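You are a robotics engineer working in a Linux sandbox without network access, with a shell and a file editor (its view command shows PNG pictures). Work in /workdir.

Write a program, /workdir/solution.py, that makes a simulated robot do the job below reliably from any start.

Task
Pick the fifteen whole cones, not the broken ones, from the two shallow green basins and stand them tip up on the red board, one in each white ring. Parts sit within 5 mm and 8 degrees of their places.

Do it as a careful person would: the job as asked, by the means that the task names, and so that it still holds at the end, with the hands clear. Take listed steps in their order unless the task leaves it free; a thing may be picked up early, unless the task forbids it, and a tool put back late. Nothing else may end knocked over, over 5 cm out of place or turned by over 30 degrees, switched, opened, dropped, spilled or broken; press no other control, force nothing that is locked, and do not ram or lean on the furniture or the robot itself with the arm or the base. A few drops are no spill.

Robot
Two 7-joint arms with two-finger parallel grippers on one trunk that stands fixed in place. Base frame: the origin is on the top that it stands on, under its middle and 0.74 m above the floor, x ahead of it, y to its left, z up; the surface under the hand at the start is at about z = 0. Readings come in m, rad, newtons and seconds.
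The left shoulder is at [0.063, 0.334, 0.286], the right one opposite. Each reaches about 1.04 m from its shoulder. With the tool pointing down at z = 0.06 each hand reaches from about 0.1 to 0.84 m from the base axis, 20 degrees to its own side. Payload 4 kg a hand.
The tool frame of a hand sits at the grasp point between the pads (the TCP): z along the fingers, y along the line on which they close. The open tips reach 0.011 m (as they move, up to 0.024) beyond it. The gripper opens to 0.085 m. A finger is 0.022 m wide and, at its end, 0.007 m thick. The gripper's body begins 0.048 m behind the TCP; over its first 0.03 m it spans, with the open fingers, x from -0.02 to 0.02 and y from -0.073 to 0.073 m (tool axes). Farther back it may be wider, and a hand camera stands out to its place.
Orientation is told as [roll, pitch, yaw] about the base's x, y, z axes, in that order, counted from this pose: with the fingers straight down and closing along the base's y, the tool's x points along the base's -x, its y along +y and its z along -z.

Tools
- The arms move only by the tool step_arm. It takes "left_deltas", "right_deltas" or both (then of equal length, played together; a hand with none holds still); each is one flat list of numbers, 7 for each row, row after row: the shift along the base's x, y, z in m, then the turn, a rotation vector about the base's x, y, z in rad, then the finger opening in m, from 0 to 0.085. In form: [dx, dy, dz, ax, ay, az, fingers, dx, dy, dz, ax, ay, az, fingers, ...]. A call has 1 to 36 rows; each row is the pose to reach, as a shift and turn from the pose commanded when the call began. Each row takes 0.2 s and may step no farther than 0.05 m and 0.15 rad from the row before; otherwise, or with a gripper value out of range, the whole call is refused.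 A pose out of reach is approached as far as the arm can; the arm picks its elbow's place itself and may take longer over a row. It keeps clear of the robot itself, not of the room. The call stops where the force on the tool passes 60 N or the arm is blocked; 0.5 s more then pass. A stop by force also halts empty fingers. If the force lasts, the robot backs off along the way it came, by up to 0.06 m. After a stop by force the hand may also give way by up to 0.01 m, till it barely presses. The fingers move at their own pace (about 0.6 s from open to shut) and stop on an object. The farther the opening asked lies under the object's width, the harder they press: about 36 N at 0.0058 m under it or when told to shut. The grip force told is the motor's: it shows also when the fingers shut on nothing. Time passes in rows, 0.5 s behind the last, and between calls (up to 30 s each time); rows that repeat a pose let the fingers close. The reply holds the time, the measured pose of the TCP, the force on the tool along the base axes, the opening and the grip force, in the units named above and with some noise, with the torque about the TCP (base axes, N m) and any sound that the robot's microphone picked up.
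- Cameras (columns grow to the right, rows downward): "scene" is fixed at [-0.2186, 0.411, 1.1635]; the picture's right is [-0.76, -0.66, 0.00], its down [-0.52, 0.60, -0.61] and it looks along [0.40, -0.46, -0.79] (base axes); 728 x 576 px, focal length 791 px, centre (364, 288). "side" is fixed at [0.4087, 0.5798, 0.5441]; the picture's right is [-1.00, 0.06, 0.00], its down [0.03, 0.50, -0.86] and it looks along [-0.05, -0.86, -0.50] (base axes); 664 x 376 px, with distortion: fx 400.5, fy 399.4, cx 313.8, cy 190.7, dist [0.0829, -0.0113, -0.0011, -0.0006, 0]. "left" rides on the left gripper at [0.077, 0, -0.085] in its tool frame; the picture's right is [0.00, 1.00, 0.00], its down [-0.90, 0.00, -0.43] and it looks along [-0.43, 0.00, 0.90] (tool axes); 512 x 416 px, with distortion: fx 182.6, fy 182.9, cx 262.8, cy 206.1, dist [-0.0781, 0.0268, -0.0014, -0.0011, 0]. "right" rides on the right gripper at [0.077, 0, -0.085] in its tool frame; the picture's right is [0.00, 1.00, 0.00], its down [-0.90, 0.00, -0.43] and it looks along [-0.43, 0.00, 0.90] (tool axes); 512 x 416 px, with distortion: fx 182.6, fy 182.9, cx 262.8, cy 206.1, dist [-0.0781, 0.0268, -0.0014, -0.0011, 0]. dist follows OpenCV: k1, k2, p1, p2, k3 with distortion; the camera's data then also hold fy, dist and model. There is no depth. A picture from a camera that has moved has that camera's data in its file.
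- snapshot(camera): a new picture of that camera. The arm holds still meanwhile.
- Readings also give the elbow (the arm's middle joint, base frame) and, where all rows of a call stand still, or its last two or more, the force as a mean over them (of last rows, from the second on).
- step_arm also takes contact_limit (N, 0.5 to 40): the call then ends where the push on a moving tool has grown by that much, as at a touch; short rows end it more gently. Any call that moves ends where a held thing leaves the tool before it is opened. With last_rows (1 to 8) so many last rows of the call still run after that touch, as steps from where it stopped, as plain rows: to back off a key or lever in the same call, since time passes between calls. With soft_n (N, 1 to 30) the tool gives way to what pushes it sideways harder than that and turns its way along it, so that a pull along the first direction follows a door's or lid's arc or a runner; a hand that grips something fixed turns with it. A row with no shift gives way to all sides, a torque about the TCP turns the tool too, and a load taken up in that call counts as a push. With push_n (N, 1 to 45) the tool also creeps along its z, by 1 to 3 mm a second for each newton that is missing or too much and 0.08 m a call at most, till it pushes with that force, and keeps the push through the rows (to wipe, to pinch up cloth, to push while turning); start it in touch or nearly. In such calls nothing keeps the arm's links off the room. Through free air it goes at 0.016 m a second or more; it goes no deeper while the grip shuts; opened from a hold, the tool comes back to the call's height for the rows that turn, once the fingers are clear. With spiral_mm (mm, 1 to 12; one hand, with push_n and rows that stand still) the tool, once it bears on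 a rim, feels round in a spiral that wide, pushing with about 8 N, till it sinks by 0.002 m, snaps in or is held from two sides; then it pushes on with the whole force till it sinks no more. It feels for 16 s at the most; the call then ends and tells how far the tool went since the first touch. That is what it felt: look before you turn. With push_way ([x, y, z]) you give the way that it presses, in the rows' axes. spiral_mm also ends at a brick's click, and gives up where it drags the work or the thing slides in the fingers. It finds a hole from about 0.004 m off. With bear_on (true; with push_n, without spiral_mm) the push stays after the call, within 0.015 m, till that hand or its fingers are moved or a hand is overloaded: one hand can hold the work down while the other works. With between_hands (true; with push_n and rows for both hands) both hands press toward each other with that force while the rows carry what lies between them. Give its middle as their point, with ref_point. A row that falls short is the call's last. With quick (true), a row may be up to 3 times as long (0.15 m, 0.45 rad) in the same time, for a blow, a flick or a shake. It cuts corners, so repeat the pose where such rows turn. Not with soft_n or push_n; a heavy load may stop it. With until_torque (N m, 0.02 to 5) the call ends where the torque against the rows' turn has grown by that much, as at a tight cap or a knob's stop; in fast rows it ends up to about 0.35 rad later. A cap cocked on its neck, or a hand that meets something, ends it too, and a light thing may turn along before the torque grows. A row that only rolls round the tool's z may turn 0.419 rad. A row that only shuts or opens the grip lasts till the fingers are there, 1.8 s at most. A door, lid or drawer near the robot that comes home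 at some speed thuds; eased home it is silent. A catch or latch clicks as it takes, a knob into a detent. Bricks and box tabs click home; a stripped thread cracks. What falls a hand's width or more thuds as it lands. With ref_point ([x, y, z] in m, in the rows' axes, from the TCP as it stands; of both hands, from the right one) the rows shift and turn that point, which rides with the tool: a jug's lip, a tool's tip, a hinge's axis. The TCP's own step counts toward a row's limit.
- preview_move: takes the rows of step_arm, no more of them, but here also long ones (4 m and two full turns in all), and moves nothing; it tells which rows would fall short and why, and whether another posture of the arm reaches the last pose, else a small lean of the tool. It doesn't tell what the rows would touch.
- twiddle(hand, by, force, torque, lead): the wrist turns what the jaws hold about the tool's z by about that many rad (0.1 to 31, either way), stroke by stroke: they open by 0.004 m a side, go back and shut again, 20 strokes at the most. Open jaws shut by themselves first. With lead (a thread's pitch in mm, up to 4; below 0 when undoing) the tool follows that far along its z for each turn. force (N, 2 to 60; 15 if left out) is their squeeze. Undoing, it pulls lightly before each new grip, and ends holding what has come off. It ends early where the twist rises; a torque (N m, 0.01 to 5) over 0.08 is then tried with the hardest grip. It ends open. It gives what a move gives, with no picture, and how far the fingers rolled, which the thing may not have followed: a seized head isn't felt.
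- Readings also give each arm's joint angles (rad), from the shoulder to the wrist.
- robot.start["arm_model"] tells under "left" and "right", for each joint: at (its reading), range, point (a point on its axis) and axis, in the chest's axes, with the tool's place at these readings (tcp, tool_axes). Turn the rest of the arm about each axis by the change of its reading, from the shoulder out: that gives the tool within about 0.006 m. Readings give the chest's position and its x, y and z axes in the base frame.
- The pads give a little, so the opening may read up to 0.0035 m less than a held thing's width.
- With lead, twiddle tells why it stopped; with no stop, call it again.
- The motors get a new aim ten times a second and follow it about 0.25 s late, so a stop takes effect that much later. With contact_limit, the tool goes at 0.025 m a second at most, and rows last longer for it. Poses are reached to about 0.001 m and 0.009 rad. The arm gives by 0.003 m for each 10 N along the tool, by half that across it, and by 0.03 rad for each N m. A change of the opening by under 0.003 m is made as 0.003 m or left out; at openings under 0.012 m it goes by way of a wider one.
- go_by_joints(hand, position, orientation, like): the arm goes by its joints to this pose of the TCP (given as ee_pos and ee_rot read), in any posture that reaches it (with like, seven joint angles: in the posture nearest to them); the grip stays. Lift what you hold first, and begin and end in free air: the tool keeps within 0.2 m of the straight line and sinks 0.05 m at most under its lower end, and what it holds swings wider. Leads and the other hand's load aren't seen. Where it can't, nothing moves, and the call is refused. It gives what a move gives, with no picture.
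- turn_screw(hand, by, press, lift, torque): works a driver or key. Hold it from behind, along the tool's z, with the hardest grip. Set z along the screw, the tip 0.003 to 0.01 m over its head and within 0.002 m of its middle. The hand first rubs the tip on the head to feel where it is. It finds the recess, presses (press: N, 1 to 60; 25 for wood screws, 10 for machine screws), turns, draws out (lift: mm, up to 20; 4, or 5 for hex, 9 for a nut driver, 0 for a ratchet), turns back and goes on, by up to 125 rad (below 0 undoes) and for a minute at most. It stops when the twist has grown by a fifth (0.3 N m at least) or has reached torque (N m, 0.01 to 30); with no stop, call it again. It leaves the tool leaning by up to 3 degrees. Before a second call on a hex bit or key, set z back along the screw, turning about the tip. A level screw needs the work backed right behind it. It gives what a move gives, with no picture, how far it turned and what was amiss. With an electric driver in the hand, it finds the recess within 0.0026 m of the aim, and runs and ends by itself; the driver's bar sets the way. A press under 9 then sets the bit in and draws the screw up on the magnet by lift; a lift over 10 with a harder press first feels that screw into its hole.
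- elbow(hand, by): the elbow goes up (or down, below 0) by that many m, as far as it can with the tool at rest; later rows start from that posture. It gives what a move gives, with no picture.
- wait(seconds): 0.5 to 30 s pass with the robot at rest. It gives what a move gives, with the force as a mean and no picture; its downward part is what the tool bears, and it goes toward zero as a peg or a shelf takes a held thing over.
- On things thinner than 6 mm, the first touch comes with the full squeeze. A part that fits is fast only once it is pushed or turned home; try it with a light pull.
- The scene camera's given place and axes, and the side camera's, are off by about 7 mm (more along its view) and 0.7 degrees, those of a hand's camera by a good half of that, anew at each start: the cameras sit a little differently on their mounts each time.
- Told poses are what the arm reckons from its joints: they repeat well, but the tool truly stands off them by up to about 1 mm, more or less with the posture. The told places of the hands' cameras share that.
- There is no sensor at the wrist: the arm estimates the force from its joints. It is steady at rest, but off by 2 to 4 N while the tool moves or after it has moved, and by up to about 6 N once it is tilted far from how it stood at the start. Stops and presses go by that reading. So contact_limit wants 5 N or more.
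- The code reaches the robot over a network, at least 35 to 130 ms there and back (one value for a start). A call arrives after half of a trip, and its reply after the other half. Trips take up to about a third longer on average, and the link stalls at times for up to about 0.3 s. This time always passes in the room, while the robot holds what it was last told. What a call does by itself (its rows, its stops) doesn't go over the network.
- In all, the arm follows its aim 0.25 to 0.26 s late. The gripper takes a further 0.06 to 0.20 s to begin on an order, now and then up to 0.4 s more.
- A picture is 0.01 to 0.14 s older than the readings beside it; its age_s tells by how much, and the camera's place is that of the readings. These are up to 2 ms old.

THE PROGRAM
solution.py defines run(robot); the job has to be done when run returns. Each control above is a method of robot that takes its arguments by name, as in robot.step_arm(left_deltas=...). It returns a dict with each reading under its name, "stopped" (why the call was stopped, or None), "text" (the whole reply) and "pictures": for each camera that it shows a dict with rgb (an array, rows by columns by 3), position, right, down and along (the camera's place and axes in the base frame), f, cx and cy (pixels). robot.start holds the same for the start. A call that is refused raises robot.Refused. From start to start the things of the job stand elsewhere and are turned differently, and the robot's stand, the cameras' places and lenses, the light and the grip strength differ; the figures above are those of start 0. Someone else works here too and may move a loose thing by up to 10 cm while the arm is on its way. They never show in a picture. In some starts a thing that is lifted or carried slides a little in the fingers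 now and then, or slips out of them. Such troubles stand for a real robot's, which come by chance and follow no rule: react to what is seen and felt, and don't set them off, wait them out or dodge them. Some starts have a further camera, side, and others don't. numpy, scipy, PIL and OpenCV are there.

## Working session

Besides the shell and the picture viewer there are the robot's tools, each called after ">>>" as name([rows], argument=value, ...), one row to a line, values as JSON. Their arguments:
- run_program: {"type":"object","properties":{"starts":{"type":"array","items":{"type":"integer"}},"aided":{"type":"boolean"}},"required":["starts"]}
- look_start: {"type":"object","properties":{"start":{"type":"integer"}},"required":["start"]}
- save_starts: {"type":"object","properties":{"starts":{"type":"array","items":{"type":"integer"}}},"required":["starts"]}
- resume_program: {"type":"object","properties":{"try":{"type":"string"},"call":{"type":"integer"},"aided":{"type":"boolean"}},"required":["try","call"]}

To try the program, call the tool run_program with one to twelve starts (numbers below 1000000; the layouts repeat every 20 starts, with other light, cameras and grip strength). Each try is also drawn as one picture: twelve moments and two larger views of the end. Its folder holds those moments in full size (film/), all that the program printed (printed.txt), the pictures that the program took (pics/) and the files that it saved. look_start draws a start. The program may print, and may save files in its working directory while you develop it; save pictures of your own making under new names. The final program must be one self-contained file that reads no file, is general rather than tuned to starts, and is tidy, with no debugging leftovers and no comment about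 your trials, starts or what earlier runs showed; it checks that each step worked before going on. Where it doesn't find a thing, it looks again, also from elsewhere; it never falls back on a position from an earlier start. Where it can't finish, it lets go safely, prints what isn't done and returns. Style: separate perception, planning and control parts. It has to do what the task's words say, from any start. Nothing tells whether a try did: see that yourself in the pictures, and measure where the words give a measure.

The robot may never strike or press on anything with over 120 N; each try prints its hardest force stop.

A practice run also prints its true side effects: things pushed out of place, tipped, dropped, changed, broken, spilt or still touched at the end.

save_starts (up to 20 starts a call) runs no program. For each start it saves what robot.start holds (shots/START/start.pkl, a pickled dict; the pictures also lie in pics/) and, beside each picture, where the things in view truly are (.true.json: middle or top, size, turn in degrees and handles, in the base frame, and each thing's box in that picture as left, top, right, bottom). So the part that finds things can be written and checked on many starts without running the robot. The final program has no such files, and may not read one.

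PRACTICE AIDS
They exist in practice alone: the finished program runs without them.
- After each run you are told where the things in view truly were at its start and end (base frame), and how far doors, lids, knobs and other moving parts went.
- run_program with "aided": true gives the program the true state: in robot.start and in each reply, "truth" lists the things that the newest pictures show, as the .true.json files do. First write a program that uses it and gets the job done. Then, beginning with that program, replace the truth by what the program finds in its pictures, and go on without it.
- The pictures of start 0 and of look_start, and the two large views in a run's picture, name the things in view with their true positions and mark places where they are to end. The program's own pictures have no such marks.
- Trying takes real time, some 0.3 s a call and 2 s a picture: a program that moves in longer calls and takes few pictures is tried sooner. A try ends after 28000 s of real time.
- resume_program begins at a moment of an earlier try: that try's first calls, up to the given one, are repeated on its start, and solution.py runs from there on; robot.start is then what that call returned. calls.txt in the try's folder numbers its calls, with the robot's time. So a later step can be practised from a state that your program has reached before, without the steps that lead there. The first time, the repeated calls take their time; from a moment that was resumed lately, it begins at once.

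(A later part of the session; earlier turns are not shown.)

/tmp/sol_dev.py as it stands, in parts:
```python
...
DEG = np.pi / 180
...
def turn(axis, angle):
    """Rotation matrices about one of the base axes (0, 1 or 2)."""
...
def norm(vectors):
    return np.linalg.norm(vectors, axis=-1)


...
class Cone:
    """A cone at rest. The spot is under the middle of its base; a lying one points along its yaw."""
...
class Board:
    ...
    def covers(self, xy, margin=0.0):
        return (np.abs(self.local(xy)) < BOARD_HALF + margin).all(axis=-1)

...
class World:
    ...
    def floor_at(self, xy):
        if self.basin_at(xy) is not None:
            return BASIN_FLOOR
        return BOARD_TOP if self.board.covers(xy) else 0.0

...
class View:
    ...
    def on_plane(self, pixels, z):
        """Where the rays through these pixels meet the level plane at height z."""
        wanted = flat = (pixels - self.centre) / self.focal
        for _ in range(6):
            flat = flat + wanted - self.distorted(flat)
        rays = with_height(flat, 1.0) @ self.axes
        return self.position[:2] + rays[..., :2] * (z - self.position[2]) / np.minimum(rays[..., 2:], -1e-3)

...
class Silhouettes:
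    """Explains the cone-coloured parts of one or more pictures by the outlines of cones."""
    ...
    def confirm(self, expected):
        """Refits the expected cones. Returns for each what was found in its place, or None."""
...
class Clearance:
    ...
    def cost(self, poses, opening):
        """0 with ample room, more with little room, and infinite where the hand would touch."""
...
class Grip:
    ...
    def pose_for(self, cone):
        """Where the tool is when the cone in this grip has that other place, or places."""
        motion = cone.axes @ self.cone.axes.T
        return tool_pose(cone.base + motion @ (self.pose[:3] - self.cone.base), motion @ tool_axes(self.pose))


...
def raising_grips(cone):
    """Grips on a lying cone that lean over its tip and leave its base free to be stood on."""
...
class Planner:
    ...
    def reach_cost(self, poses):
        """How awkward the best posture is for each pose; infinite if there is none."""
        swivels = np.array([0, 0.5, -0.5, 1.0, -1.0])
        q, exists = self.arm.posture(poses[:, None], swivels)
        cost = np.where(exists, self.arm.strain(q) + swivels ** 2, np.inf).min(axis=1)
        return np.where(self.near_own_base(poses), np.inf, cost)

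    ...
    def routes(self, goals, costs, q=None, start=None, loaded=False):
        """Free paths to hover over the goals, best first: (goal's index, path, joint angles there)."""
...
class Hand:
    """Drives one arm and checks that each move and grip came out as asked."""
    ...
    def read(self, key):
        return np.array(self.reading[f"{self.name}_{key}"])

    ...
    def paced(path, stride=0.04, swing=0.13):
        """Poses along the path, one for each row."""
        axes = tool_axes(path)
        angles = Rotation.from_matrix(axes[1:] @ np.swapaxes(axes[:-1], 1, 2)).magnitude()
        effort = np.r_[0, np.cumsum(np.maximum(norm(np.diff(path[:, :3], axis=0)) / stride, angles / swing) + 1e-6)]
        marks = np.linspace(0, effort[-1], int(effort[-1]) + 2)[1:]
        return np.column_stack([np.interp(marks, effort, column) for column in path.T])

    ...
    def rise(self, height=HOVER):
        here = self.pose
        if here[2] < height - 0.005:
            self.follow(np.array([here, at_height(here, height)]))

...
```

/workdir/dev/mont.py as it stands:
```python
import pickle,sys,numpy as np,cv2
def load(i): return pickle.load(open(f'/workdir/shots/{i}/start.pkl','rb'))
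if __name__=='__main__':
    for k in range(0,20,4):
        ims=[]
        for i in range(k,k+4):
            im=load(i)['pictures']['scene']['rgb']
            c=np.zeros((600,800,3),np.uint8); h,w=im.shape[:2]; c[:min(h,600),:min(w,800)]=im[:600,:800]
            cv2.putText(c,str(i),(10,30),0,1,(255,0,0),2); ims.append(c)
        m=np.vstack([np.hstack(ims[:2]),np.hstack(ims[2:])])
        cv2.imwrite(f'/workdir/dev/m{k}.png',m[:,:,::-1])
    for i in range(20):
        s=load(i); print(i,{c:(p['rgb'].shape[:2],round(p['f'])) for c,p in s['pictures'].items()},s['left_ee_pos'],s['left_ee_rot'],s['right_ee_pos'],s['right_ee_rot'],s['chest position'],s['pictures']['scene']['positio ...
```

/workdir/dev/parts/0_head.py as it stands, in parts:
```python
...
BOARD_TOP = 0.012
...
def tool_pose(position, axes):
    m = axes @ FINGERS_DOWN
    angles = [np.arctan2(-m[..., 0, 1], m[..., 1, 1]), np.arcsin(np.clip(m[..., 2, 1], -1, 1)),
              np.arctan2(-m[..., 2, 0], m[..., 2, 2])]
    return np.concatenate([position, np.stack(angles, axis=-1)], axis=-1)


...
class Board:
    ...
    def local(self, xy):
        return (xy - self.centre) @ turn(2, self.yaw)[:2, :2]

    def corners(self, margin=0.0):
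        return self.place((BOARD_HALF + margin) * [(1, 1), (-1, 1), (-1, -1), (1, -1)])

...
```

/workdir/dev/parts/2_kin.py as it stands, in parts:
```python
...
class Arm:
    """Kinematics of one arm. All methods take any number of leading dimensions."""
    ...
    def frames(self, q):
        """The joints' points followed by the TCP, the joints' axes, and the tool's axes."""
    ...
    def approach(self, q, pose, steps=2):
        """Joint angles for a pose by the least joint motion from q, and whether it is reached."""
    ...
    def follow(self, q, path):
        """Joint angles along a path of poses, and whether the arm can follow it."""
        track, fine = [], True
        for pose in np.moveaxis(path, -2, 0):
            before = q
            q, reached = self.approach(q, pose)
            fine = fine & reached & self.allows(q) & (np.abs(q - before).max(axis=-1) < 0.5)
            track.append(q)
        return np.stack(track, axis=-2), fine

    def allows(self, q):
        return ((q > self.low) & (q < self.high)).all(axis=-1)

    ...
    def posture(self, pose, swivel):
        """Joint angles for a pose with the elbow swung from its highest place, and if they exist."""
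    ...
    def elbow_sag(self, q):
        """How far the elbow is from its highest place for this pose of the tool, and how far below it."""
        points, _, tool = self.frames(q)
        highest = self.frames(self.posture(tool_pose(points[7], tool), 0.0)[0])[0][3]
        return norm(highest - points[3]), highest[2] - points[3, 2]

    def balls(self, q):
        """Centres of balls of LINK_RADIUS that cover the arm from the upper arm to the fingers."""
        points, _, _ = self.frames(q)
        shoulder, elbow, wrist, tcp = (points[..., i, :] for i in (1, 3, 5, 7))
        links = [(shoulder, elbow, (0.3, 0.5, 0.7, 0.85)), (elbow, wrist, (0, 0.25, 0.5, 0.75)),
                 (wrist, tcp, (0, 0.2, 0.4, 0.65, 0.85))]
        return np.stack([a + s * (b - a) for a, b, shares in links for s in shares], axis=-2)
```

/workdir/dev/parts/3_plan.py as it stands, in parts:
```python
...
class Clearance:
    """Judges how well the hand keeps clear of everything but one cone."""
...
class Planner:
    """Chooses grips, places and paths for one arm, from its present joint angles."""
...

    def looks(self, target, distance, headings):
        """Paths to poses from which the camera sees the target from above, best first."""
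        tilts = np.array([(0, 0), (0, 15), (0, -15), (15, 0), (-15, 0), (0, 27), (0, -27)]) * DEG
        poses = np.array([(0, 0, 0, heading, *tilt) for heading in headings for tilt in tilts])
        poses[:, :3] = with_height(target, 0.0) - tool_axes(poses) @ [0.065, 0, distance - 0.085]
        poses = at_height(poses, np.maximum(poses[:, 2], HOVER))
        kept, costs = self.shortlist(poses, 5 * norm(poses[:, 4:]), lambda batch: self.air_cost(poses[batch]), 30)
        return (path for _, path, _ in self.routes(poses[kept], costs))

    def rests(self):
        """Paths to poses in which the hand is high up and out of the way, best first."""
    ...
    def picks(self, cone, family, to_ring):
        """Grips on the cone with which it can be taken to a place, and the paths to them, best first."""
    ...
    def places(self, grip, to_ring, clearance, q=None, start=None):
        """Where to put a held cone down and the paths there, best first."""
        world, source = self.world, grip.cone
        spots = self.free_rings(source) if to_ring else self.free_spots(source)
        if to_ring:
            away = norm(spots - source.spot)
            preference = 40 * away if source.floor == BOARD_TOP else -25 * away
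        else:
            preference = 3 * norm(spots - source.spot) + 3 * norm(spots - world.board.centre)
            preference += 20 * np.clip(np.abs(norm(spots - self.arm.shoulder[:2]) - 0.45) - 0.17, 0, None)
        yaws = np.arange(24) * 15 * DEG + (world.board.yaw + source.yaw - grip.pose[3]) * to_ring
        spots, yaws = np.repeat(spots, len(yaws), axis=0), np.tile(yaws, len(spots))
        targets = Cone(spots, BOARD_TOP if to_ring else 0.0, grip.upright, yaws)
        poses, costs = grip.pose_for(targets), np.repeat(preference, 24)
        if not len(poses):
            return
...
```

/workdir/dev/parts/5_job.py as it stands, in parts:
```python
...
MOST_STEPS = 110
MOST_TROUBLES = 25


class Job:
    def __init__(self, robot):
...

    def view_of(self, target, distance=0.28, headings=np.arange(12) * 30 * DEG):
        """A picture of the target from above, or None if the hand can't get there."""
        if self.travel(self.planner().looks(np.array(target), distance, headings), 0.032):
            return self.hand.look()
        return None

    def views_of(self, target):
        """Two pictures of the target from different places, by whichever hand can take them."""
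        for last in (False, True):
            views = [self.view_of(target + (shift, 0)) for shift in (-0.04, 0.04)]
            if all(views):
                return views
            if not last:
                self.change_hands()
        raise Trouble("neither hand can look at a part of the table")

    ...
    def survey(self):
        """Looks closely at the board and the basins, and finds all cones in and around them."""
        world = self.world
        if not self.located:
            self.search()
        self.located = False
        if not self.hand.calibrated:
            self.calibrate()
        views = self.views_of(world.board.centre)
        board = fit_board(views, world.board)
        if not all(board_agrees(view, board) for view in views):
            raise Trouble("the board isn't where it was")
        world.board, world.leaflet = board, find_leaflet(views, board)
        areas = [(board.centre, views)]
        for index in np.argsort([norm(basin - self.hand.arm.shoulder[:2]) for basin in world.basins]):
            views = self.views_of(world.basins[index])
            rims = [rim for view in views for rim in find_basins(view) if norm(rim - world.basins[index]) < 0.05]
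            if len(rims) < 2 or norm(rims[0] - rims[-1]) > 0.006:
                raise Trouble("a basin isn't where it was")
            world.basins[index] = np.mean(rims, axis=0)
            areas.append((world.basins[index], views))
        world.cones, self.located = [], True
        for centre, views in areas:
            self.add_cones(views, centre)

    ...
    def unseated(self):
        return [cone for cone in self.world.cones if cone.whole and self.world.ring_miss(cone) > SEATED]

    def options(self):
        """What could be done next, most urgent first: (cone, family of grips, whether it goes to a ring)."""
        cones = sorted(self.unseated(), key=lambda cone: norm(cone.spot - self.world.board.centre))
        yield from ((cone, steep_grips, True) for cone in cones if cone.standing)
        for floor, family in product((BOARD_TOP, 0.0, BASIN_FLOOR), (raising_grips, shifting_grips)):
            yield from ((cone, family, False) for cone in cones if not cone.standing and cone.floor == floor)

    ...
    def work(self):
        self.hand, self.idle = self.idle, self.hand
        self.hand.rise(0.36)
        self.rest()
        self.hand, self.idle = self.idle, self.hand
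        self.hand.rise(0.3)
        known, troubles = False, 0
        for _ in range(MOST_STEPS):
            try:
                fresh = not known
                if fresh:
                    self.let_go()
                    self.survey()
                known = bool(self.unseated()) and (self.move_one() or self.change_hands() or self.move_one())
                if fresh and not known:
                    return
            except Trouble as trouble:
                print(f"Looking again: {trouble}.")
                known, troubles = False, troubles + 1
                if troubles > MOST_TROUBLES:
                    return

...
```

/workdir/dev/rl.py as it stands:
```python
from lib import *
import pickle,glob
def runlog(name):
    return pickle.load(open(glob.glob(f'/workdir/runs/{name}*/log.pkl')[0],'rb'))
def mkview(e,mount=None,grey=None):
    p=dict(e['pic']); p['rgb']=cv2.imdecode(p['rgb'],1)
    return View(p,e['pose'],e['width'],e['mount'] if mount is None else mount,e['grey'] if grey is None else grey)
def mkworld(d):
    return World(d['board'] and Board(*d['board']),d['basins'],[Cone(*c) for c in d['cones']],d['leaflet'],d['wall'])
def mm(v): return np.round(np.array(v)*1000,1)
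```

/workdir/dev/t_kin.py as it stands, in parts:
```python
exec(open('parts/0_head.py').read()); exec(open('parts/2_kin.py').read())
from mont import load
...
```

View /workdir/dev/sheet.png

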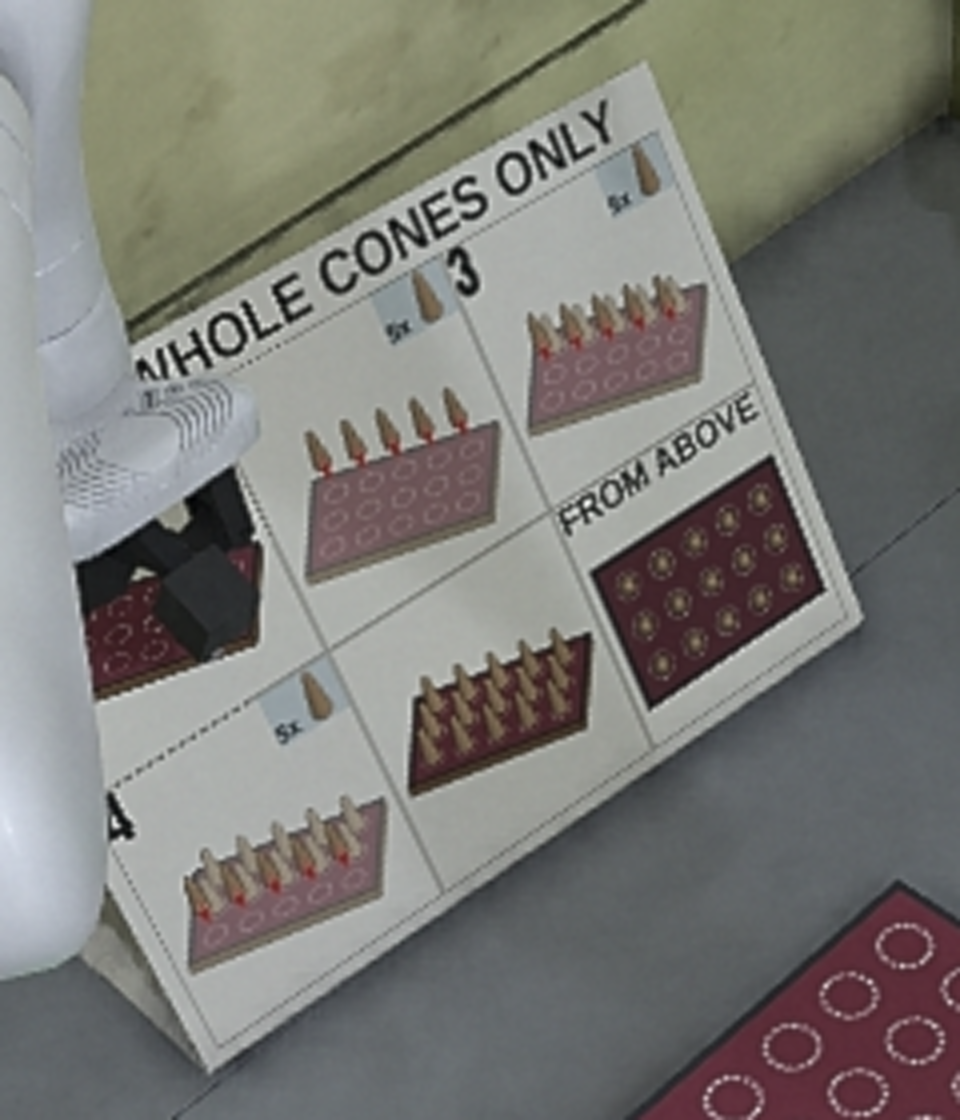

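```bash
cd /workdir/dev && cat > t1.py <<'EOF'
from rl import *
for r in range(20,28):
    L=runlog(f'008_start{r}'); W=mkworld([e for e in L if e['kind']=='world'][0]['world'])
    ls=[e for e in L if e['kind']=='look']
    T=list({tuple(t['centre']):t for e in ls for t in e['truth'] if t['name'] in('whole cone','broken cone')}.values())
    if r==20: print({t['name'] for e in ls for t in e['truth']})
    print(r, mm(W.board.centre), mm(ls[-1]['mount']))
    for e in ls[-4:]:
        v=mkview(e); cs=[c for c in W.cones if norm(c.spot-v.on_plane(v.centre,0))<.2]
        f=Silhouettes([v],W).confirm(cs); E=[]
        for c in f.values():
            if c and c.whole:
                t=min(T,key=lambda t:norm(t['centre']-c.middle))
                if norm(t['centre']-c.middle)<.02: E.append((c.middle-t['centre'])[:2])
        E=np.array(E); print('   ',(e['pose'][3:]/DEG).round(),mm(e['pose'][:3]),len(E),mm(E.mean(0)),'in cam',mm(E.mean(0)@turn(2,e['pose'][3])[:2,:2]),mm(E.std(0)))
EOF
python3 t1.py
```

```text
{'shallow basin', 'whole cone', 'broken cone', 'ring board'}
20 [ 347.  -259.2] [10.5  3.9 -5.8 -4.1 -0.6 -2.3]
    [-150.    0.    0.] [ 292.7 -543.7  195.1] 7 [1.3 1.2] in cam [-1.7 -0.3] [0.8 0.6]
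    [-150.   -0.   -0.] [ 370.5 -546.1  194.8] 6 [1.  1.1] in cam [-1.4 -0.4] [0.9 0.7]
    [30.  0.  0.] [192.7  16.5 195.4] 5 [1.9 0.8] in cam [ 2.  -0.3] [0.3 0.6]
    [30.  0. -0.] [270.5  17.  195.6] 8 [1.1 0.7] in cam [1.3 0. ] [0.9 0.8]
21 [343.2  40.8] [-6.3 -2.   6.7 -0.2  3.5  0.3]
    [-120.   -0.    0.] [ 293.5 -217.7  194.9] 7 [-1.5  1.2] in cam [-0.3 -1.9] [0.5 0.6]
    [-120.    0.   -0.] [ 374.6 -216.6  195.1] 6 [-1.8  1.3] in cam [-0.2 -2.2] [0.6 0.6]
    [30. -0.  0.] [246.6 279.6 195.6] 5 [-1.6  0.9] in cam [-0.9  1.6] [0.3 0.6]
    [30.  0.  0.] [326.6 279.2 193.5] 8 [-1.   0.2] in cam [-0.8  0.7] [0.8 0.8]
22 [343.2 -62. ] [  2.6 -12.9  -1.   -1.5   2.1  -3. ]
    [-150.   -0.    0.] [ 316.5 -342.1  195.9] 7 [-1.8 -0.9] in cam [ 2.  -0.1] [0.4 1.1]
    [-150.   -0.   -0.] [ 397.3 -341.   194.5] 5 [-1.6 -1.2] in cam [2.  0.3] [0.6 1.3]
    [30.  0.  0.] [184.2 206.9 194.5] 5 [-1.4 -2.3] in cam [-2.3 -1.3] [0.5 0.5]
    [30. -0. -0.] [264.8 206.1 195.4] 8 [-1.2 -2. ] in cam [-2.1 -1.1] [0.6 0.7]
23 [ 342.8 -309.2] [ 3.  -2.1 -2.   1.9  2.8  1.5]
    [-150.    0.   -0.] [ 307.7 -551.9  195.1] 7 [-1.9  0.9] in cam [ 1.2 -1.7] [0.3 0.8]
    [-150.   -0.   -0.] [ 389.2 -551.6  194.7] 5 [-2.4  1.1] in cam [ 1.5 -2.2] [0.3 0.8]
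    [30.  0.  0.] [215.9 -51.6 195.2] 5 [-2.9  0.7] in cam [-2.2  2.1] [0.4 0.4]
    [30.  0.  0.] [298.1 -53.2 195.3] 8 [-3.9  1.2] in cam [-2.8  3. ] [0.7 0.6]
24 [ 342.9 -361.6] [-6.1 -3.8  5.1 -1.   3.  -2.1]
    [-150.    0.   -0.] [ 292.4 -617.3  195.4] 7 [-2.6 -1.2] in cam [ 2.8 -0.3] [0.4 1. ]
    [-150.   -0.   -0.] [ 369.8 -619.4  195.1] 5 [-2.7 -1.1] in cam [ 2.9 -0.4] [0.3 1.1]
    [30.  0. -0.] [236.  -75.6 194.8] 5 [-2.1 -1.6] in cam [-2.6 -0.4] [0.4 0.7]
    [30. -0.  0.] [315.2 -76.2 194.7] 8 [-2.8 -1.3] in cam [-3.1  0.3] [0.7 0.7]
25 [ 343.9 -258.5] [ 0.7 -1.3 -5.1 -1.7 -0.8 -4.1]
    [-150.   -0.    0.] [ 303.2 -543.6  195.3] 7 [-1.5  1.3] in cam [ 0.6 -1.9] [0.5 0.8]
    [-150.    0.    0.] [ 381.4 -545.4  194.7] 5 [-1.6  1.6] in cam [ 0.6 -2.2] [0.4 0.9]
    [30. -0.  0.] [177.1  -1.2 194.7] 5 [-1.4  1.4] in cam [-0.5  1.9] [0.4 0.8]
    [30. -0.  0.] [2.591e+02 2.000e-01 1.950e+02] 8 [-1.6  1.4] in cam [-0.7  2. ] [0.7 0.9]
26 [ 343.6 -361.8] [-4.8  9.2 -9.9 -1.6  2.3 -3.9]
    [-30.   0.   0.] [200.2  -4.  194.8] 4 [-1.7 -0.7] in cam [-1.1 -1.4] [0.6 0.7]
    [-30.  -0.  -0.] [278.3  -3.5 194.9] 8 [-2.2 -1. ] in cam [-1.4 -1.9] [0.7 0.8]
    [-120.    0.   -0.] [ 325.7 -606.1  195.3] 7 [-1.9 -2. ] in cam [ 2.7 -0.6] [0.5 0.9]
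    [-120.    0.    0.] [ 402.7 -607.8  194.6] 6 [-2.4 -1.7] in cam [ 2.7 -1.2] [0.6 0.8]
27 [ 343. -261.] [ 8.9 -0.2 -1.2  2.8  1.  -5. ]
    [-150.    0.    0.] [ 308.7 -528.5  195.6] 7 [-2.  -0.8] in cam [ 2.2 -0.3] [0.6 0.7]
    [-150.   -0.   -0.] [ 390.7 -527.   194.6] 5 [-2.2 -0.3] in cam [ 2.  -0.8] [0.7 0.8]
    [60.  0.  0.] [166.7 -39.5 195.3] 5 [-1.8 -1.2] in cam [-1.9  0.9] [0.2 0.6]
    [60.  0.  0.] [248.4 -40.  195. ] 7 [-1.7 -0.8] in cam [-1.5  1. ] [0.7 0.6]
```

```bash
cd /workdir/dev && python3 - <<'EOF'
import re
def sub(f,a,b):
    s=open(f).read(); assert s.count(a)==1,(f,a,s.count(a)); open(f,'w').write(s.replace(a,b))
sub('parts/2_kin.py','''        track, fine = [], True
        for pose in np.moveaxis(path, -2, 0):
            before = q
            q, reached = self.approach(q, pose)
            fine = fine & reached & self.allows(q) & (np.abs(q - before).max(axis=-1) < 0.5)
            track.append(q)
        return np.stack(track, axis=-2), fine
''','''        low, high = np.minimum(self.low, q - 0.05), np.maximum(self.high, q + 0.05)
        track, fine = [], True
        for pose in np.moveaxis(path, -2, 0):
            before = q
            q, reached = self.approach(q, pose)
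            fine = fine & reached & ((q > low) & (q < high) & (np.abs(q - before) < 0.5)).all(axis=-1)
            track.append(q)
        return np.stack(track, axis=-2), fine & self.allows(q)
''')
sub('parts/5_job.py','''        self.hand.rise(0.36)
''','')
sub('parts/5_job.py','''        self.hand.rise(0.3)
''','')
sub('parts/5_job.py','''    def views_of(self, target):''','''    def views_of(self, target, headings=ALL_ROUND):''')
sub('parts/5_job.py','''self.view_of(target + (shift, 0)) for''','''self.view_of(target + (shift, 0), 0.28, headings) for''')
sub('parts/5_job.py','''distance=0.28, headings=np.arange(12) * 30 * DEG''','''distance, headings''')
sub('parts/5_job.py','''MOST_TROUBLES = 25
''','''MOST_TROUBLES = 25
ALL_ROUND = np.arange(12) * 30 * DEG
SIDEWAYS = np.array([70, 90, 110, -70, -90, -110]) * DEG
''')
sub('parts/5_job.py','''views = self.views_of(world.board.centre)''','''views = self.views_of(world.board.centre, SIDEWAYS)''')
sub('parts/3_plan.py','''            away = norm(spots - source.spot)
            preference = 40 * away if source.floor == BOARD_TOP else -25 * away
''','''            back_row_first = -150 * world.board.along_rows(spots)[1] + 10 * world.board.along_rows(spots)[0]
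            preference = 150 * norm(spots - source.spot) if source.floor == BOARD_TOP else back_row_first
''')
sub('parts/0_head.py','''    def corners(self, margin=0.0):''','''    def along_rows(self, xy):
        """How far along a row of rings, and how far toward the back row, these places are."""
        return (self.local(xy) * [1, -np.sign(np.sin(self.yaw))]).T

    def corners(self, margin=0.0):''')
EOF
cat > t_plan.py <<'EOF'
from rl import *
from mont import load
import time,sys
def sim(name,verbose=False):
    L=runlog(name); e=[e for e in L if e['kind']=='world'][0]; W=mkworld(e['world']); s=load(int(name.split('start')[1])%20)
    arms={h:Arm(h,s) for h in('left','right')}; q=dict(e['q']); hand=e['hand']; out=[]
    def pose(h): p,_,t=arms[h].frames(q[h]); return tool_pose(p[7],t)
    def planner():
        A=arms[hand]; away,below=A.elbow_sag(q[hand])
        if away>.08 and below>.01:
            qq,ok=A.posture(pose(hand),0.0)
            if ok: q[hand]=qq
        o='left' if hand=='right' else 'right'
        return Planner(A,q[hand],pose(hand),W,arms[o].balls(q[o]))
    def go(path): q[hand]=arms[hand].follow(q[hand],path)[0][-1]; return len(Hand.paced(path))*.2+.5
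    class J: world=W
    J.unseated=lambda: Job.unseated(J); T=0; swapped=False; tmax=0
    while J.unseated():
        t0=time.time(); P=planner(); done=False
        for cone,fam,ring in Job.options(J):
            r=next(P.picks(cone,fam,ring),None)
            if r:
                g,path=r; T+=go(path); W.cones.remove(cone)
                r=next(planner().places(g,ring,Clearance(W)),None)
                if not r: out.append('NOPLACE'); return out
                tgt,path=r; T+=go(path); W.cones.append(tgt); done=True
                out.append(hand[0]+fam.__name__[:2]); 
                if verbose: print(hand,fam.__name__,mm(cone.spot),(g.pose[3:]/DEG).round(),round(g.cost,2),'->',mm(tgt.spot),(path[-1,3:]/DEG).round(),round(time.time()-t0,1))
                break
        tmax=max(tmax,time.time()-t0)
        if done: swapped=False
        else:
            if swapped: out.append(f'STUCK {[(mm(c.spot),round(c.yaw/DEG)) for c in J.unseated()]}'); break
            go(next(planner().rests())); hand='left' if hand=='right' else 'right'; swapped=True
        if len(out)>70: break
    return ' '.join(out),round(T),round(tmax,1)
if __name__=='__main__':
    for n in sys.argv[1:]: t=time.time(); print(n,sim(n,len(sys.argv)==2),round(time.time()-t),flush=True)
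EOF
python3 t_plan.py 008_start20
```

```text
right raising_grips [220.3 -12.1] [74.  0. 40.] 0 -> [380.  -99.2] [120.  -0. -59.] 0.8
right steep_grips [380.  -99.2] [150.   0.  -0.] 0.0 -> [ 387.1 -339.1] [90.  0.  0.] 0.5
right raising_grips [ 173.4 -585.1] [ 4.  0. 40.] 0 -> [ 460.  -339.2] [ 60.  -0. -59.] 2.0
right steep_grips [ 460.  -339.2] [135.   0.  -0.] 0.0 -> [ 387.1 -299.1] [150.   0.   0.] 0.5
right raising_grips [ 329.3 -575.5] [-14.   0.  35.] 0.2 -> [160.  -99.2] [135.  -0. -64.] 1.2
right steep_grips [160.  -99.2] [-150.    0.  -20.] 1.33 -> [ 387.  -259.1] [-255.    0.  -20.] 0.4
right shifting_grips [325.5 -25.7] [-168.   11.    0.] 0.92 -> [ 437.3 -109.2] [-212.   11.    0.] 2.5
right shifting_grips [ 437.3 -109.2] [150.   0.   0.] 0.0 -> [ 437.3 -109.2] [150.  -0.   0.] 1.0
right shifting_grips [ 437.3 -109.2] [150.   0.   0.] 0.0 -> [ 437.3 -109.2] [150.  -0.   0.] 1.0
right shifting_grips [ 437.3 -109.2] [150.   0.   0.] 0.0 -> [ 437.3 -109.2] [150.  -0.   0.] 0.9
right shifting_grips [ 437.3 -109.2] [150.   0.   0.] 0.0 -> [ 437.3 -109.2] [150.  -0.   0.] 0.9
right shifting_grips [ 437.3 -109.2] [150.   0.   0.] 0.0 -> [ 437.3 -109.2] [150.  -0.   0.] 1.0
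right shifting_grips [ 437.3 -109.2] [150.   0.   0.] 0.0 -> [ 437.3 -109.2] [150.  -0.   0.] 1.0
right shifting_grips [ 437.3 -109.2] [150.   0.   0.] 0.0 -> [ 437.3 -109.2] [150.  -0.   0.] 1.0
right shifting_grips [ 437.3 -109.2] [150.   0.   0.] 0.0 -> [ 437.3 -109.2] [150.  -0.   0.] 1.0
right shifting_grips [ 437.3 -109.2] [150.   0.   0.] 0.0 -> [ 437.3 -109.2] [150.  -0.   0.] 1.0
right shifting_grips [ 437.3 -109.2] [150.   0.   0.] 0.0 -> [ 437.3 -109.2] [150.  -0.   0.] 1.0
right shifting_grips [ 437.3 -109.2] [150.   0.   0.] 0.0 -> [ 437.3 -109.2] [150.  -0.   0.] 1.0
right shifting_grips [ 437.3 -109.2] [150.   0.   0.] 0.0 -> [ 437.3 -109.2] [150.  -0.   0.] 1.0
right shifting_grips [ 437.3 -109.2] [150.   0.   0.] 0.0 -> [ 437.3 -109.2] [150.  -0.   0.] 1.0
right shifting_grips [ 437.3 -109.2] [150.   0.   0.] 0.0 -> [ 437.3 -109.2] [150.  -0.   0.] 1.0
right shifting_grips [ 437.3 -109.2] [150.   0.   0.] 0.0 -> [ 437.3 -109.2] [150.  -0.   0.] 1.1
right shifting_grips [ 437.3 -109.2] [150.   0.   0.] 0.0 -> [ 437.3 -109.2] [150.  -0.   0.] 1.0
right shifting_grips [ 437.3 -109.2] [150.   0.   0.] 0.0 -> [ 437.3 -109.2] [150.  -0.   0.] 1.0
right shifting_grips [ 437.3 -109.2] [150.   0.   0.] 0.0 -> [ 437.3 -109.2] [150.  -0.   0.] 1.0
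right shifting_grips [ 437.3 -109.2] [150.   0.   0.] 0.0 -> [ 437.3 -109.2] [150.  -0.   0.] 1.0
right shifting_grips [ 437.3 -109.2] [150.   0.   0.] 0.0 -> [ 437.3 -109.2] [150.  -0.   0.] 1.0
right shifting_grips [ 437.3 -109.2] [150.   0.   0.] 0.0 -> [ 437.3 -109.2] [150.  -0.   0.] 1.0
right shifting_grips [ 437.3 -109.2] [150.   0.   0.] 0.0 -> [ 437.3 -109.2] [150.  -0.   0.] 1.0
right shifting_grips [ 437.3 -109.2] [150.   0.   0.] 0.0 -> [ 437.3 -109.2] [150.  -0.   0.] 1.0
right shifting_grips [ 437.3 -109.2] [150.   0.   0.] 0.0 -> [ 437.3 -109.2] [150.  -0.   0.] 1.0
right shifting_grips [ 437.3 -109.2] [150.   0.   0.] 0.0 -> [ 437.3 -109.2] [150.  -0.   0.] 1.0
right shifting_grips [ 437.3 -109.2] [150.   0.   0.] 0.0 -> [ 437.3 -109.2] [150.  -0.   0.] 1.0
right shifting_grips [ 437.3 -109.2] [150.   0.   0.] 0.0 -> [ 437.3 -109.2] [150.  -0.   0.] 1.0
right shifting_grips [ 437.3 -109.2] [150.   0.   0.] 0.0 -> [ 437.3 -109.2] [150.  -0.   0.] 1.0
right shifting_grips [ 437.3 -109.2] [150.   0.   0.] 0.0 -> [ 437.3 -109.2] [150.  -0.   0.] 1.0
right shifting_grips [ 437.3 -109.2] [150.   0.   0.] 0.0 -> [ 437.3 -109.2] [150.  -0.   0.] 1.0
right shifting_grips [ 437.3 -109.2] [150.   0.   0.] 0.0 -> [ 437.3 -109.2] [150.  -0.   0.] 1.1
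right shifting_grips [ 437.3 -109.2] [150.   0.   0.] 0.0 -> [ 437.3 -109.2] [150.  -0.   0.] 0.9
right shifting_grips [ 437.3 -109.2] [150.   0.   0.] 0.0 -> [ 437.3 -109.2] [150.  -0.   0.] 1.0
right shifting_grips [ 437.3 -109.2] [150.   0.   0.] 0.0 -> [ 437.3 -109.2] [150.  -0.   0.] 0.9
right shifting_grips [ 437.3 -109.2] [150.   0.   0.] 0.0 -> [ 437.3 -109.2] [150.  -0.   0.] 1.1
right shifting_grips [ 437.3 -109.2] [150.   0.   0.] 0.0 -> [ 437.3 -109.2] [150.  -0.   0.] 1.0
right shifting_grips [ 437.3 -109.2] [150.   0.   0.] 0.0 -> [ 437.3 -109.2] [150.  -0.   0.] 1.1
right shifting_grips [ 437.3 -109.2] [150.   0.   0.] 0.0 -> [ 437.3 -109.2] [150.  -0.   0.] 1.1
right shifting_grips [ 437.3 -109.2] [150.   0.   0.] 0.0 -> [ 437.3 -109.2] [150.  -0.   0.] 1.0
right shifting_grips [ 437.3 -109.2] [150.   0.   0.] 0.0 -> [ 437.3 -109.2] [150.  -0.   0.] 1.1
right shifting_grips [ 437.3 -109.2] [150.   0.   0.] 0.0 -> [ 437.3 -109.2] [150.  -0.   0.] 1.0
right shifting_grips [ 437.3 -109.2] [150.   0.   0.] 0.0 -> [ 437.3 -109.2] [150.  -0.   0.] 1.0
right shifting_grips [ 437.3 -109.2] [150.   0.   0.] 0.0 -> [ 437.3 -109.2] [150.  -0.   0.] 1.0
right shifting_grips [ 437.3 -109.2] [150.   0.   0.] 0.0 -> [ 437.3 -109.2] [150.  -0.   0.] 1.0
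right shifting_grips [ 437.3 -109.2] [150.   0.   0.] 0.0 -> [ 437.3 -109.2] [150.  -0.   0.] 1.0
right shifting_grips [ 437.3 -109.2] [150.   0.   0.] 0.0 -> [ 437.3 -109.2] [150.  -0.   0.] 0.9
right shifting_grips [ 437.3 -109.2] [150.   0.   0.] 0.0 -> [ 437.3 -109.2] [150.  -0.   0.] 0.9
right shifting_grips [ 437.3 -109.2] [150.   0.   0.] 0.0 -> [ 437.3 -109.2] [150.  -0.   0.] 1.0
right shifting_grips [ 437.3 -109.2] [150.   0.   0.] 0.0 -> [ 437.3 -109.2] [150.  -0.   0.] 1.0
right shifting_grips [ 437.3 -109.2] [150.   0.   0.] 0.0 -> [ 437.3 -109.2] [150.  -0.   0.] 1.1
right shifting_grips [ 437.3 -109.2] [150.   0.   0.] 0.0 -> [ 437.3 -109.2] [150.  -0.   0.] 1.1
right shifting_grips [ 437.3 -109.2] [150.   0.   0.] 0.0 -> [ 437.3 -109.2] [150.  -0.   0.] 1.0
right shifting_grips [ 437.3 -109.2] [150.   0.   0.] 0.0 -> [ 437.3 -109.2] [150.  -0.   0.] 1.0
right shifting_grips [ 437.3 -109.2] [150.   0.   0.] 0.0 -> [ 437.3 -109.2] [150.  -0.   0.] 1.0
right shifting_grips [ 437.3 -109.2] [150.   0.   0.] 0.0 -> [ 437.3 -109.2] [150.  -0.   0.] 1.0
right shifting_grips [ 437.3 -109.2] [150.   0.   0.] 0.0 -> [ 437.3 -109.2] [150.  -0.   0.] 1.0
right shifting_grips [ 437.3 -109.2] [150.   0.   0.] 0.0 -> [ 437.3 -109.2] [150.  -0.   0.] 0.9
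right shifting_grips [ 437.3 -109.2] [150.   0.   0.] 0.0 -> [ 437.3 -109.2] [150.  -0.   0.] 1.0
right shifting_grips [ 437.3 -109.2] [150.   0.   0.] 0.0 -> [ 437.3 -109.2] [150.  -0.   0.] 1.0
right shifting_grips [ 437.3 -109.2] [150.   0.   0.] 0.0 -> [ 437.3 -109.2] [150.  -0.   0.] 1.0
right shifting_grips [ 437.3 -109.2] [150.   0.   0.] 0.0 -> [ 437.3 -109.2] [150.  -0.   0.] 1.0
right shifting_grips [ 437.3 -109.2] [150.   0.   0.] 0.0 -> [ 437.3 -109.2] [150.  -0.   0.] 1.0
right shifting_grips [ 437.3 -109.2] [150.   0.   0.] 0.0 -> [ 437.3 -109.2] [150.  -0.   0.] 1.0
right shifting_grips [ 437.3 -109.2] [150.   0.   0.] 0.0 -> [ 437.3 -109.2] [150.  -0.   0.] 1.0
008_start20 ('rra rst rra rst rra rst rsh rsh rsh rsh rsh rsh rsh rsh rsh rsh rsh rsh rsh rsh rsh rsh rsh rsh rsh rsh rsh rsh rsh rsh rsh rsh rsh rsh rsh rsh rsh rsh rsh rsh rsh rsh rsh rsh rsh rsh rsh rsh rsh rsh rsh rsh rsh rsh rsh rsh rsh rsh rsh rsh rsh rsh rsh rsh rsh rsh rsh rsh rsh rsh rsh', 133, 2.5) 72
```

```bash
cd /workdir/dev && cat > t1.py <<'EOF'
from rl import *
from mont import load
s=load(0); A=Arm('right',s); B=Arm('left',s)
print(np.array(s['arm_model']['right']['range']).round(2).tolist(), A.upper,A.fore,A.hand,A.shoulder)
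L=runlog('008_start20'); e=[e for e in L if e['kind']=='world'][0]; W=mkworld(e['world']); W.leaflet=.53
np.set_printoptions(precision=2,suppress=True,linewidth=200)
q0=e['q']['right']; p,_,t=A.frames(q0); P=Planner(A,q0,tool_pose(p[7],t),W,B.balls(e['q']['left']))
print(q0,P.pose)
for spot in ((.437,-.109),(.2,-.2),(.3,.05),(.3,-.58)):
  print(spot)
  for yaw in range(0,360,30):
    c=Cone(np.array(spot),W.floor_at(np.array(spot)),False,yaw*DEG); W.cones=[c]
    g=next(raising_grips(c)); cl=Clearance(W,c)
    r=next(P.routes(g.pose[None],np.zeros(1)),None)
    pl=r and next(P.places(g,False,cl,r[2],r[1][-1]),None)
    print('  ',yaw,P.reach_cost(g.pose[None]),cl.cost(g.pose[None],g.opening),A.posture(g.pose,0.)[0],r and r[2],pl and (mm(pl[0].spot),(pl[1][-1,3]/DEG).round()))
EOF
python3 t1.py
```

```text
[[-3.05, 3.05], [-2.2, 2.2], [-3.05, 3.05], [0.03, 2.53], [-3.05, 3.05], [-2.04, 2.04], [-3.05, 3.05]] 0.4207542146806727 0.31435008432618483 0.309500059980798 [ 0.059932 -0.330276  0.286   ]
[ 0.72  0.39 -0.42  1.8   0.18  0.99 -0.68] [ 0.27  0.02  0.2   0.53  0.   -0.  ]
(0.437, -0.109)
   0 [0.] [inf] [ 0.35  1.17 -0.    1.03 -0.22  1.61 -0.28] None None
   30 [0.06] [inf] [ 0.53  1.22 -0.    0.9  -0.    1.72 -0.  ] None None
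   60 [0.] [inf] [ 0.7   1.18 -0.    1.02  0.22  1.61  0.28] [ 0.57  1.09 -0.33  1.    0.44  1.79  0.15] (array([460. , -99.2]), np.float64(75.0))
   90 [0.] [inf] [ 0.87  1.06 -0.    1.32  0.44  1.36  0.47] [ 0.67  0.98 -0.39  1.29  0.67  1.6   0.35] (array([ 460. , -119.2]), np.float64(75.0))
   120 [0.] [0.] [ 1.01  0.93 -0.    1.69  0.73  1.03  0.54] [ 0.73  0.84 -0.45  1.67  0.92  1.35  0.46] (array([ 460. , -119.2]), np.float64(75.0))
   150 [0.] [inf] [ 1.07  0.83 -0.    2.09  1.29  0.73  0.34] [ 0.72  0.7  -0.49  2.06  1.26  1.09  0.48] (array([ 460. , -119.2]), np.float64(75.0))
   180 [1.03] [inf] [ 0.97  0.81 -0.    2.45 -0.87 -0.77  3.01] [ 0.59  0.59 -0.5   2.42  1.86  0.87  0.41] (array([400. , -99.2]), np.float64(120.0))
   210 [inf] [0.] [ 0.54  0.86 -0.    2.63 -0.01 -1.05  3.14] None None
   240 [1.07] [0.] [ 0.1   0.81 -0.    2.46  0.84 -0.78 -3.  ] None None
   270 [0.] [0.] [-0.01  0.83 -0.    2.1  -1.31  0.73 -0.33] [-0.22  0.65 -0.28  2.08 -0.96  0.67 -0.74] (array([ 460. , -199.2]), np.float64(-75.0))
   300 [0.] [inf] [ 0.05  0.93 -0.    1.7  -0.74  1.02 -0.54] [-0.08  0.79 -0.21  1.69 -0.55  1.07 -0.77] (array([ 460. , -199.2]), np.float64(-75.0))
   330 [0.] [inf] [ 0.19  1.06 -0.    1.33 -0.44  1.35 -0.48] None None
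(0.2, -0.2)
   0 [0.] [0.] [ 0.34  0.83 -0.    2.06 -0.27  0.94 -0.1 ] [ 0.13  0.66 -0.29  2.04 -0.1   1.11 -0.35] (array([ 460. , -239.2]), np.float64(-75.0))
   30 [0.] [0.] [ 0.63  0.85 -0.    1.97 -0.08  1.01 -0.04] [ 0.37  0.71 -0.36  1.95  0.1   1.21 -0.29] (array([ 460. , -239.2]), np.float64(-75.0))
   60 [0.] [inf] [ 0.91  0.85 -0.    1.98  0.1   1.01  0.05] [ 0.6   0.72 -0.44  1.96  0.3   1.25 -0.21] (array([ 460. , -139.2]), np.float64(75.0))
   90 [0.] [inf] [ 1.2   0.83 -0.    2.08  0.3   0.92  0.11] [ 0.82  0.71 -0.52  2.05  0.49  1.24 -0.14] (array([ 460. , -139.2]), np.float64(75.0))
   120 [0.12] [inf] [ 1.49  0.8  -0.    2.26  0.56  0.76  0.06] None None
   150 [inf] [inf] [ 1.8   0.82 -0.    2.51  1.02  0.59 -0.25] None None
   180 [inf] [0.] [ 2.15  1.03 -0.    2.82 -1.17 -0.62  1.95] None None
   210 [inf] [0.] [-0.3  -1.92 -1.38  3.14  1.27 -1.43  0.77] None None
   240 [inf] [0.] [ 1.96 -1.87  1.33  3.14 -1.27 -1.42 -0.88] None None
   270 [inf] [0.] [-0.6   0.97 -0.    2.77  1.33 -0.58 -2.12] None None
   300 [0.89] [0.] [-0.25  0.81 -0.    2.47 -0.93  0.61  0.18] [-0.36  0.52 -0.14  2.45 -0.62  0.78 -0.24] (array([ 460. , -239.2]), np.float64(-75.0))
   330 [0.07] [0.] [ 0.05  0.81 -0.    2.23 -0.52  0.79 -0.08] [-0.11  0.59 -0.21  2.21 -0.33  0.96 -0.35] (array([ 460. , -239.2]), np.float64(-75.0))
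(0.3, 0.05)
   0 [0.] [0.] [ 0.68  1.08 -0.    1.24 -0.42  1.41 -0.49] [ 0.51  1.   -0.36  1.22 -0.17  1.47 -0.73] (array([460. , -19.2]), np.float64(75.0))
   30 [0.01] [0.] [ 0.85  1.2  -0.    0.93 -0.21  1.67 -0.27] [ 0.7   1.13 -0.39  0.91  0.06  1.78 -0.48] (array([460. , -19.2]), np.float64(75.0))
   60 [0.16] [inf] [ 1.02  1.25 -0.    0.82  0.02  1.77  0.02] [ 0.89  1.18 -0.41  0.79  0.3   1.91 -0.15] (array([460. , -19.2]), np.float64(75.0))
   90 [0.] [inf] [ 1.19  1.19 -0.    0.97  0.24  1.64  0.31] [ 1.02  1.13 -0.45  0.95  0.55  1.84  0.14] (array([460. , -19.2]), np.float64(75.0))
   120 [0.] [inf] [ 1.35  1.06 -0.    1.29  0.46  1.36  0.51] [ 1.1   1.01 -0.51  1.27  0.77  1.64  0.33] (array([460. , -19.2]), np.float64(75.0))
   150 [0.] [inf] [ 1.48  0.92 -0.    1.69  0.75  1.02  0.57] [ 1.13  0.87 -0.57  1.66  1.01  1.41  0.44] (array([460. , -19.2]), np.float64(75.0))
   180 [0.] [inf] [ 1.53  0.82 -0.    2.09  1.33  0.72  0.36] None None
   210 [0.98] [inf] [ 1.41  0.79 -0.    2.44 -0.81 -0.76  3.04] None None
   240 [inf] [inf] [ 0.97  0.83 -0.    2.59  0.06 -0.97 -3.11] None None
   270 [0.78] [0.] [ 0.57  0.79 -0.    2.39  0.96 -0.72 -3.09] None None
   300 [0.] [0.] [ 0.48  0.83 -0.    2.03 -1.21  0.76 -0.42] [ 0.17  0.7  -0.44  2.01 -0.76  0.63 -0.9 ] (array([ 460. , -199.2]), np.float64(-75.0))
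   330 [0.] [0.] [ 0.55  0.94 -0.    1.62 -0.7   1.07 -0.57] [ 0.33  0.84 -0.35  1.6  -0.41  1.08 -0.88] (array([ 460. , -199.2]), np.float64(-75.0))
(0.3, -0.58)
   0 [0.] [0.] [-0.49  0.97 -0.    1.56  0.32  1.27  0.29] [-0.46  0.83  0.06  1.55  0.28  1.4   0.38] (array([ 360. , -419.2]), np.float64(-135.0))
   30 [0.] [0.] [-0.3   0.88 -0.    1.83  0.58  1.03  0.37] [-0.31  0.72  0.    1.82  0.54  1.17  0.47] (array([ 460. , -359.2]), np.float64(75.0))
   60 [0.] [0.] [-0.15  0.8  -0.    2.16  1.03  0.78  0.23] [-0.18  0.6  -0.03  2.15  0.88  0.91  0.46] (array([ 460. , -359.2]), np.float64(75.0))
   90 [inf] [0.] [-0.1   0.81 -0.    2.54 -1.25 -0.74  2.84] None None
   120 [inf] [inf] [-0.4   1.11 -0.    2.89 -0.4  -1.46  2.67] None None
   150 [inf] [inf] [-1.26  1.07 -0.    2.87  0.45 -1.38 -2.63] None None
   180 [inf] [inf] [-1.51  0.8  -0.    2.51  1.32 -0.72 -2.89] None None
   210 [0.] [inf] [-1.45  0.81 -0.    2.14 -0.98  0.79 -0.25] [-1.18  0.63  0.37  2.14 -0.97  1.09 -0.32] (array([ 360. , -419.2]), np.float64(-120.0))
   240 [0.] [inf] [-1.29  0.89 -0.    1.8  -0.56  1.05 -0.37] [-1.04  0.75  0.38  1.8  -0.7   1.33 -0.26] (array([ 360. , -419.2]), np.float64(-120.0))
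   270 [0.] [inf] [-1.1   0.97 -0.    1.54 -0.31  1.29 -0.28] [-0.93  0.85  0.3   1.54 -0.45  1.49 -0.16] (array([ 360. , -419.2]), np.float64(-120.0))
   300 [0.] [0.] [-0.9   1.03 -0.    1.39 -0.1   1.42 -0.1 ] [-0.79  0.9   0.21  1.39 -0.21  1.57  0.01] (array([ 360. , -419.2]), np.float64(-120.0))
   330 [0.] [0.] [-0.69  1.02 -0.    1.4   0.11  1.41  0.11] [-0.62  0.9   0.14  1.39  0.03  1.54  0.21] (array([ 360. , -419.2]), np.float64(-120.0))
```

```bash
cd /workdir/dev && cat > t1.py <<'EOF'
from rl import *
from mont import load
s=load(0); A=Arm('right',s); B=Arm('left',s)
L=runlog('008_start20'); e=[e for e in L if e['kind']=='world'][0]; W=mkworld(e['world'])
np.set_printoptions(precision=2,suppress=True,linewidth=200)
q0=e['q']['right']; p,_,t=A.frames(q0); P=Planner(A,q0,tool_pose(p[7],t),W,B.balls(e['q']['left']))
for spot in ((.4373,-.1092),):
  for yaw in range(135,166,15):
    c=Cone(np.array(spot),W.floor_at(np.array(spot)),False,yaw*DEG); W.cones.append(c)
    cl=Clearance(W,c)
    for g in raising_grips(c):
        r=next(P.routes(g.pose[None],np.zeros(1)),None)
        pl=r and next(P.places(g,False,cl,r[2],r[1][-1]),None)
        print('  ',yaw,g.pose,P.reach_cost(g.pose[None]),cl.cost(g.pose[None],g.opening),r and r[2],pl and (mm(pl[0].spot),(pl[1][-1,3]/DEG).round()))
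    W.cones.remove(c)
# map of feasible raising picks
print(mm(W.board.centre),mm(W.basins))
W.cones=[]; cl=Clearance(W); W.leaflet=.53; cl=Clearance(W)
for x in np.arange(.5,.1,-.04):
    row=''
    for y in np.arange(0,-.56,-.04):
        xy=np.array([x,y])
        if W.floor_at(xy) or W.board.covers(xy,.03) or any(norm(xy-b)<.17 for b in W.basins): row+='     .    '; continue
        g=next(raising_grips(Cone(xy,0.,False,0.))); T=Cone(np.repeat(xy[None],8,0),0.,False,np.arange(8)*45*DEG); ps=g.pose_for(T)
        ok=np.isfinite(P.reach_cost(ps)+cl.cost(ps,.032)); row+=' '+''.join(str(i) if o else '-' for i,o in enumerate(ok))+' '
    print(round(x,2),row)
EOF
python3 t1.py
```

```text
   135 [ 0.42 -0.09  0.03  2.36  0.    0.7 ] [0.] [0.] [ 0.73  0.77 -0.47  1.87  1.07  1.22  0.48] (array([440. , -99.2]), np.float64(75.0))
   135 [ 0.42 -0.09  0.03  2.36  0.    0.7 ] [0.] [0.] [ 0.73  0.77 -0.47  1.87  1.07  1.22  0.48] (array([440. , -99.2]), np.float64(75.0))
   135 [ 0.42 -0.09  0.03  2.36  0.    0.61] [0.] [0.] [ 0.66  0.73 -0.5   1.88  1.04  1.15  0.55] (array([160. , -99.2]), np.float64(135.0))
   135 [ 0.42 -0.09  0.03  2.36  0.    0.61] [0.] [0.] [ 0.66  0.73 -0.5   1.88  1.04  1.15  0.55] (array([160. , -99.2]), np.float64(135.0))
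   135 [ 0.42 -0.09  0.03  2.36  0.    0.79] [0.] [inf] [ 0.8   0.81 -0.45  1.85  1.1   1.29  0.42] (array([420. , -99.2]), np.float64(90.0))
   135 [ 0.42 -0.09  0.03  2.36  0.    0.79] [0.] [inf] [ 0.8   0.81 -0.45  1.85  1.1   1.29  0.42] (array([420. , -99.2]), np.float64(90.0))
   150 [ 0.41 -0.1   0.03  2.62  0.    0.7 ] [0.] [0.] [ 0.72  0.7  -0.49  2.06  1.26  1.08  0.48] (array([400. , -99.2]), np.float64(105.0))
   150 [ 0.41 -0.1   0.03  2.62  0.    0.7 ] [0.] [0.] [ 0.72  0.7  -0.49  2.06  1.26  1.08  0.48] (array([400. , -99.2]), np.float64(105.0))
   150 [ 0.42 -0.1   0.03  2.62  0.    0.61] [0.] [0.] [ 0.64  0.66 -0.52  2.05  1.21  1.01  0.59] (array([160. , -99.2]), np.float64(135.0))
   150 [ 0.42 -0.1   0.03  2.62  0.    0.61] [0.] [0.] [ 0.64  0.66 -0.52  2.05  1.21  1.01  0.59] (array([160. , -99.2]), np.float64(135.0))
   150 [ 0.41 -0.1   0.03  2.62  0.    0.79] [0.] [inf] [ 0.8   0.74 -0.46  2.07  1.3   1.16  0.39] (array([420. , -99.2]), np.float64(90.0))
   150 [ 0.41 -0.1   0.03  2.62  0.    0.79] [0.] [inf] [ 0.8   0.74 -0.46  2.07  1.3   1.16  0.39] (array([420. , -99.2]), np.float64(90.0))
   165 [ 0.41 -0.1   0.03  2.88  0.    0.7 ] [1.15] [inf] [ 0.69  0.63 -0.49  2.25  1.52  0.96  0.46] (array([380. , -99.2]), np.float64(120.0))
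   165 [ 0.41 -0.1   0.03  2.88  0.    0.7 ] [1.15] [inf] [ 0.69  0.63 -0.49  2.25  1.52  0.96  0.46] (array([380. , -99.2]), np.float64(120.0))
   165 [ 0.41 -0.1   0.03  2.88  0.    0.61] [0.95] [inf] [ 0.59  0.6  -0.53  2.22  1.44  0.88  0.6 ] (array([160. , -99.2]), np.float64(135.0))
   165 [ 0.41 -0.1   0.03  2.88  0.    0.61] [0.95] [inf] [ 0.59  0.6  -0.53  2.22  1.44  0.88  0.6 ] (array([160. , -99.2]), np.float64(135.0))
   165 [ 0.41 -0.1   0.03  2.88  0.    0.79] [1.17] [inf] [ 0.77  0.68 -0.46  2.27  1.57  1.05  0.33] (array([420. , -99.2]), np.float64(105.0))
   165 [ 0.41 -0.1   0.03  2.88  0.    0.79] [1.17] [inf] [ 0.77  0.68 -0.46  2.27  1.57  1.05  0.33] (array([420. , -99.2]), np.float64(105.0))
[ 347.  -259.2] [[ 287.3   57.7]
 [ 271.1 -580.2]]
0.5  --------  -----5--  -----5--  ----45--  ----45--  ---3-5--  ---3-5--  ---3-5--  ---3-5--  ---3-5--  ---3----  ---3----  ---3----  ---34---  ----4--- 
0.46  ------6-  ------6-  ---3-56-  --234-6-  --2---6-  --2---6-  --23--6-  --23-56-  --23-56-  --23--6-  --23--6-  --2--5--  --2-----  --2-----  --2----- 
0.42      .         .     ------6-      .         .         .         .         .         .         .     --2--5--  --2-----  --2-----      .         .    
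0.38      .         .         .         .         .         .         .         .         .         .     --2-----  -12-----      .         .         .    
0.34      .         .         .         .         .         .         .         .         .         .     0-2-----      .         .         .         .    
0.3      .         .         .         .         .         .         .         .         .         .     0-2-----      .         .         .         .    
0.26      .         .         .         .         .         .         .         .         .         .     -1------      .         .         .         .    
0.22      .         .         .     -------7  0-2----7  0------7  01-----7  012----7  012-----  01----6-  -1------      .         .         .         .    
0.18      .         .     --------  -------7  0------7  0------7  012----7  012----7  012-----  01------  -1------      .         .         .         .    
0.14      .     --------  -------7  --------  0-------  0-------  01------  --------  --------  --------  -------7  --------      .         .         .    
```

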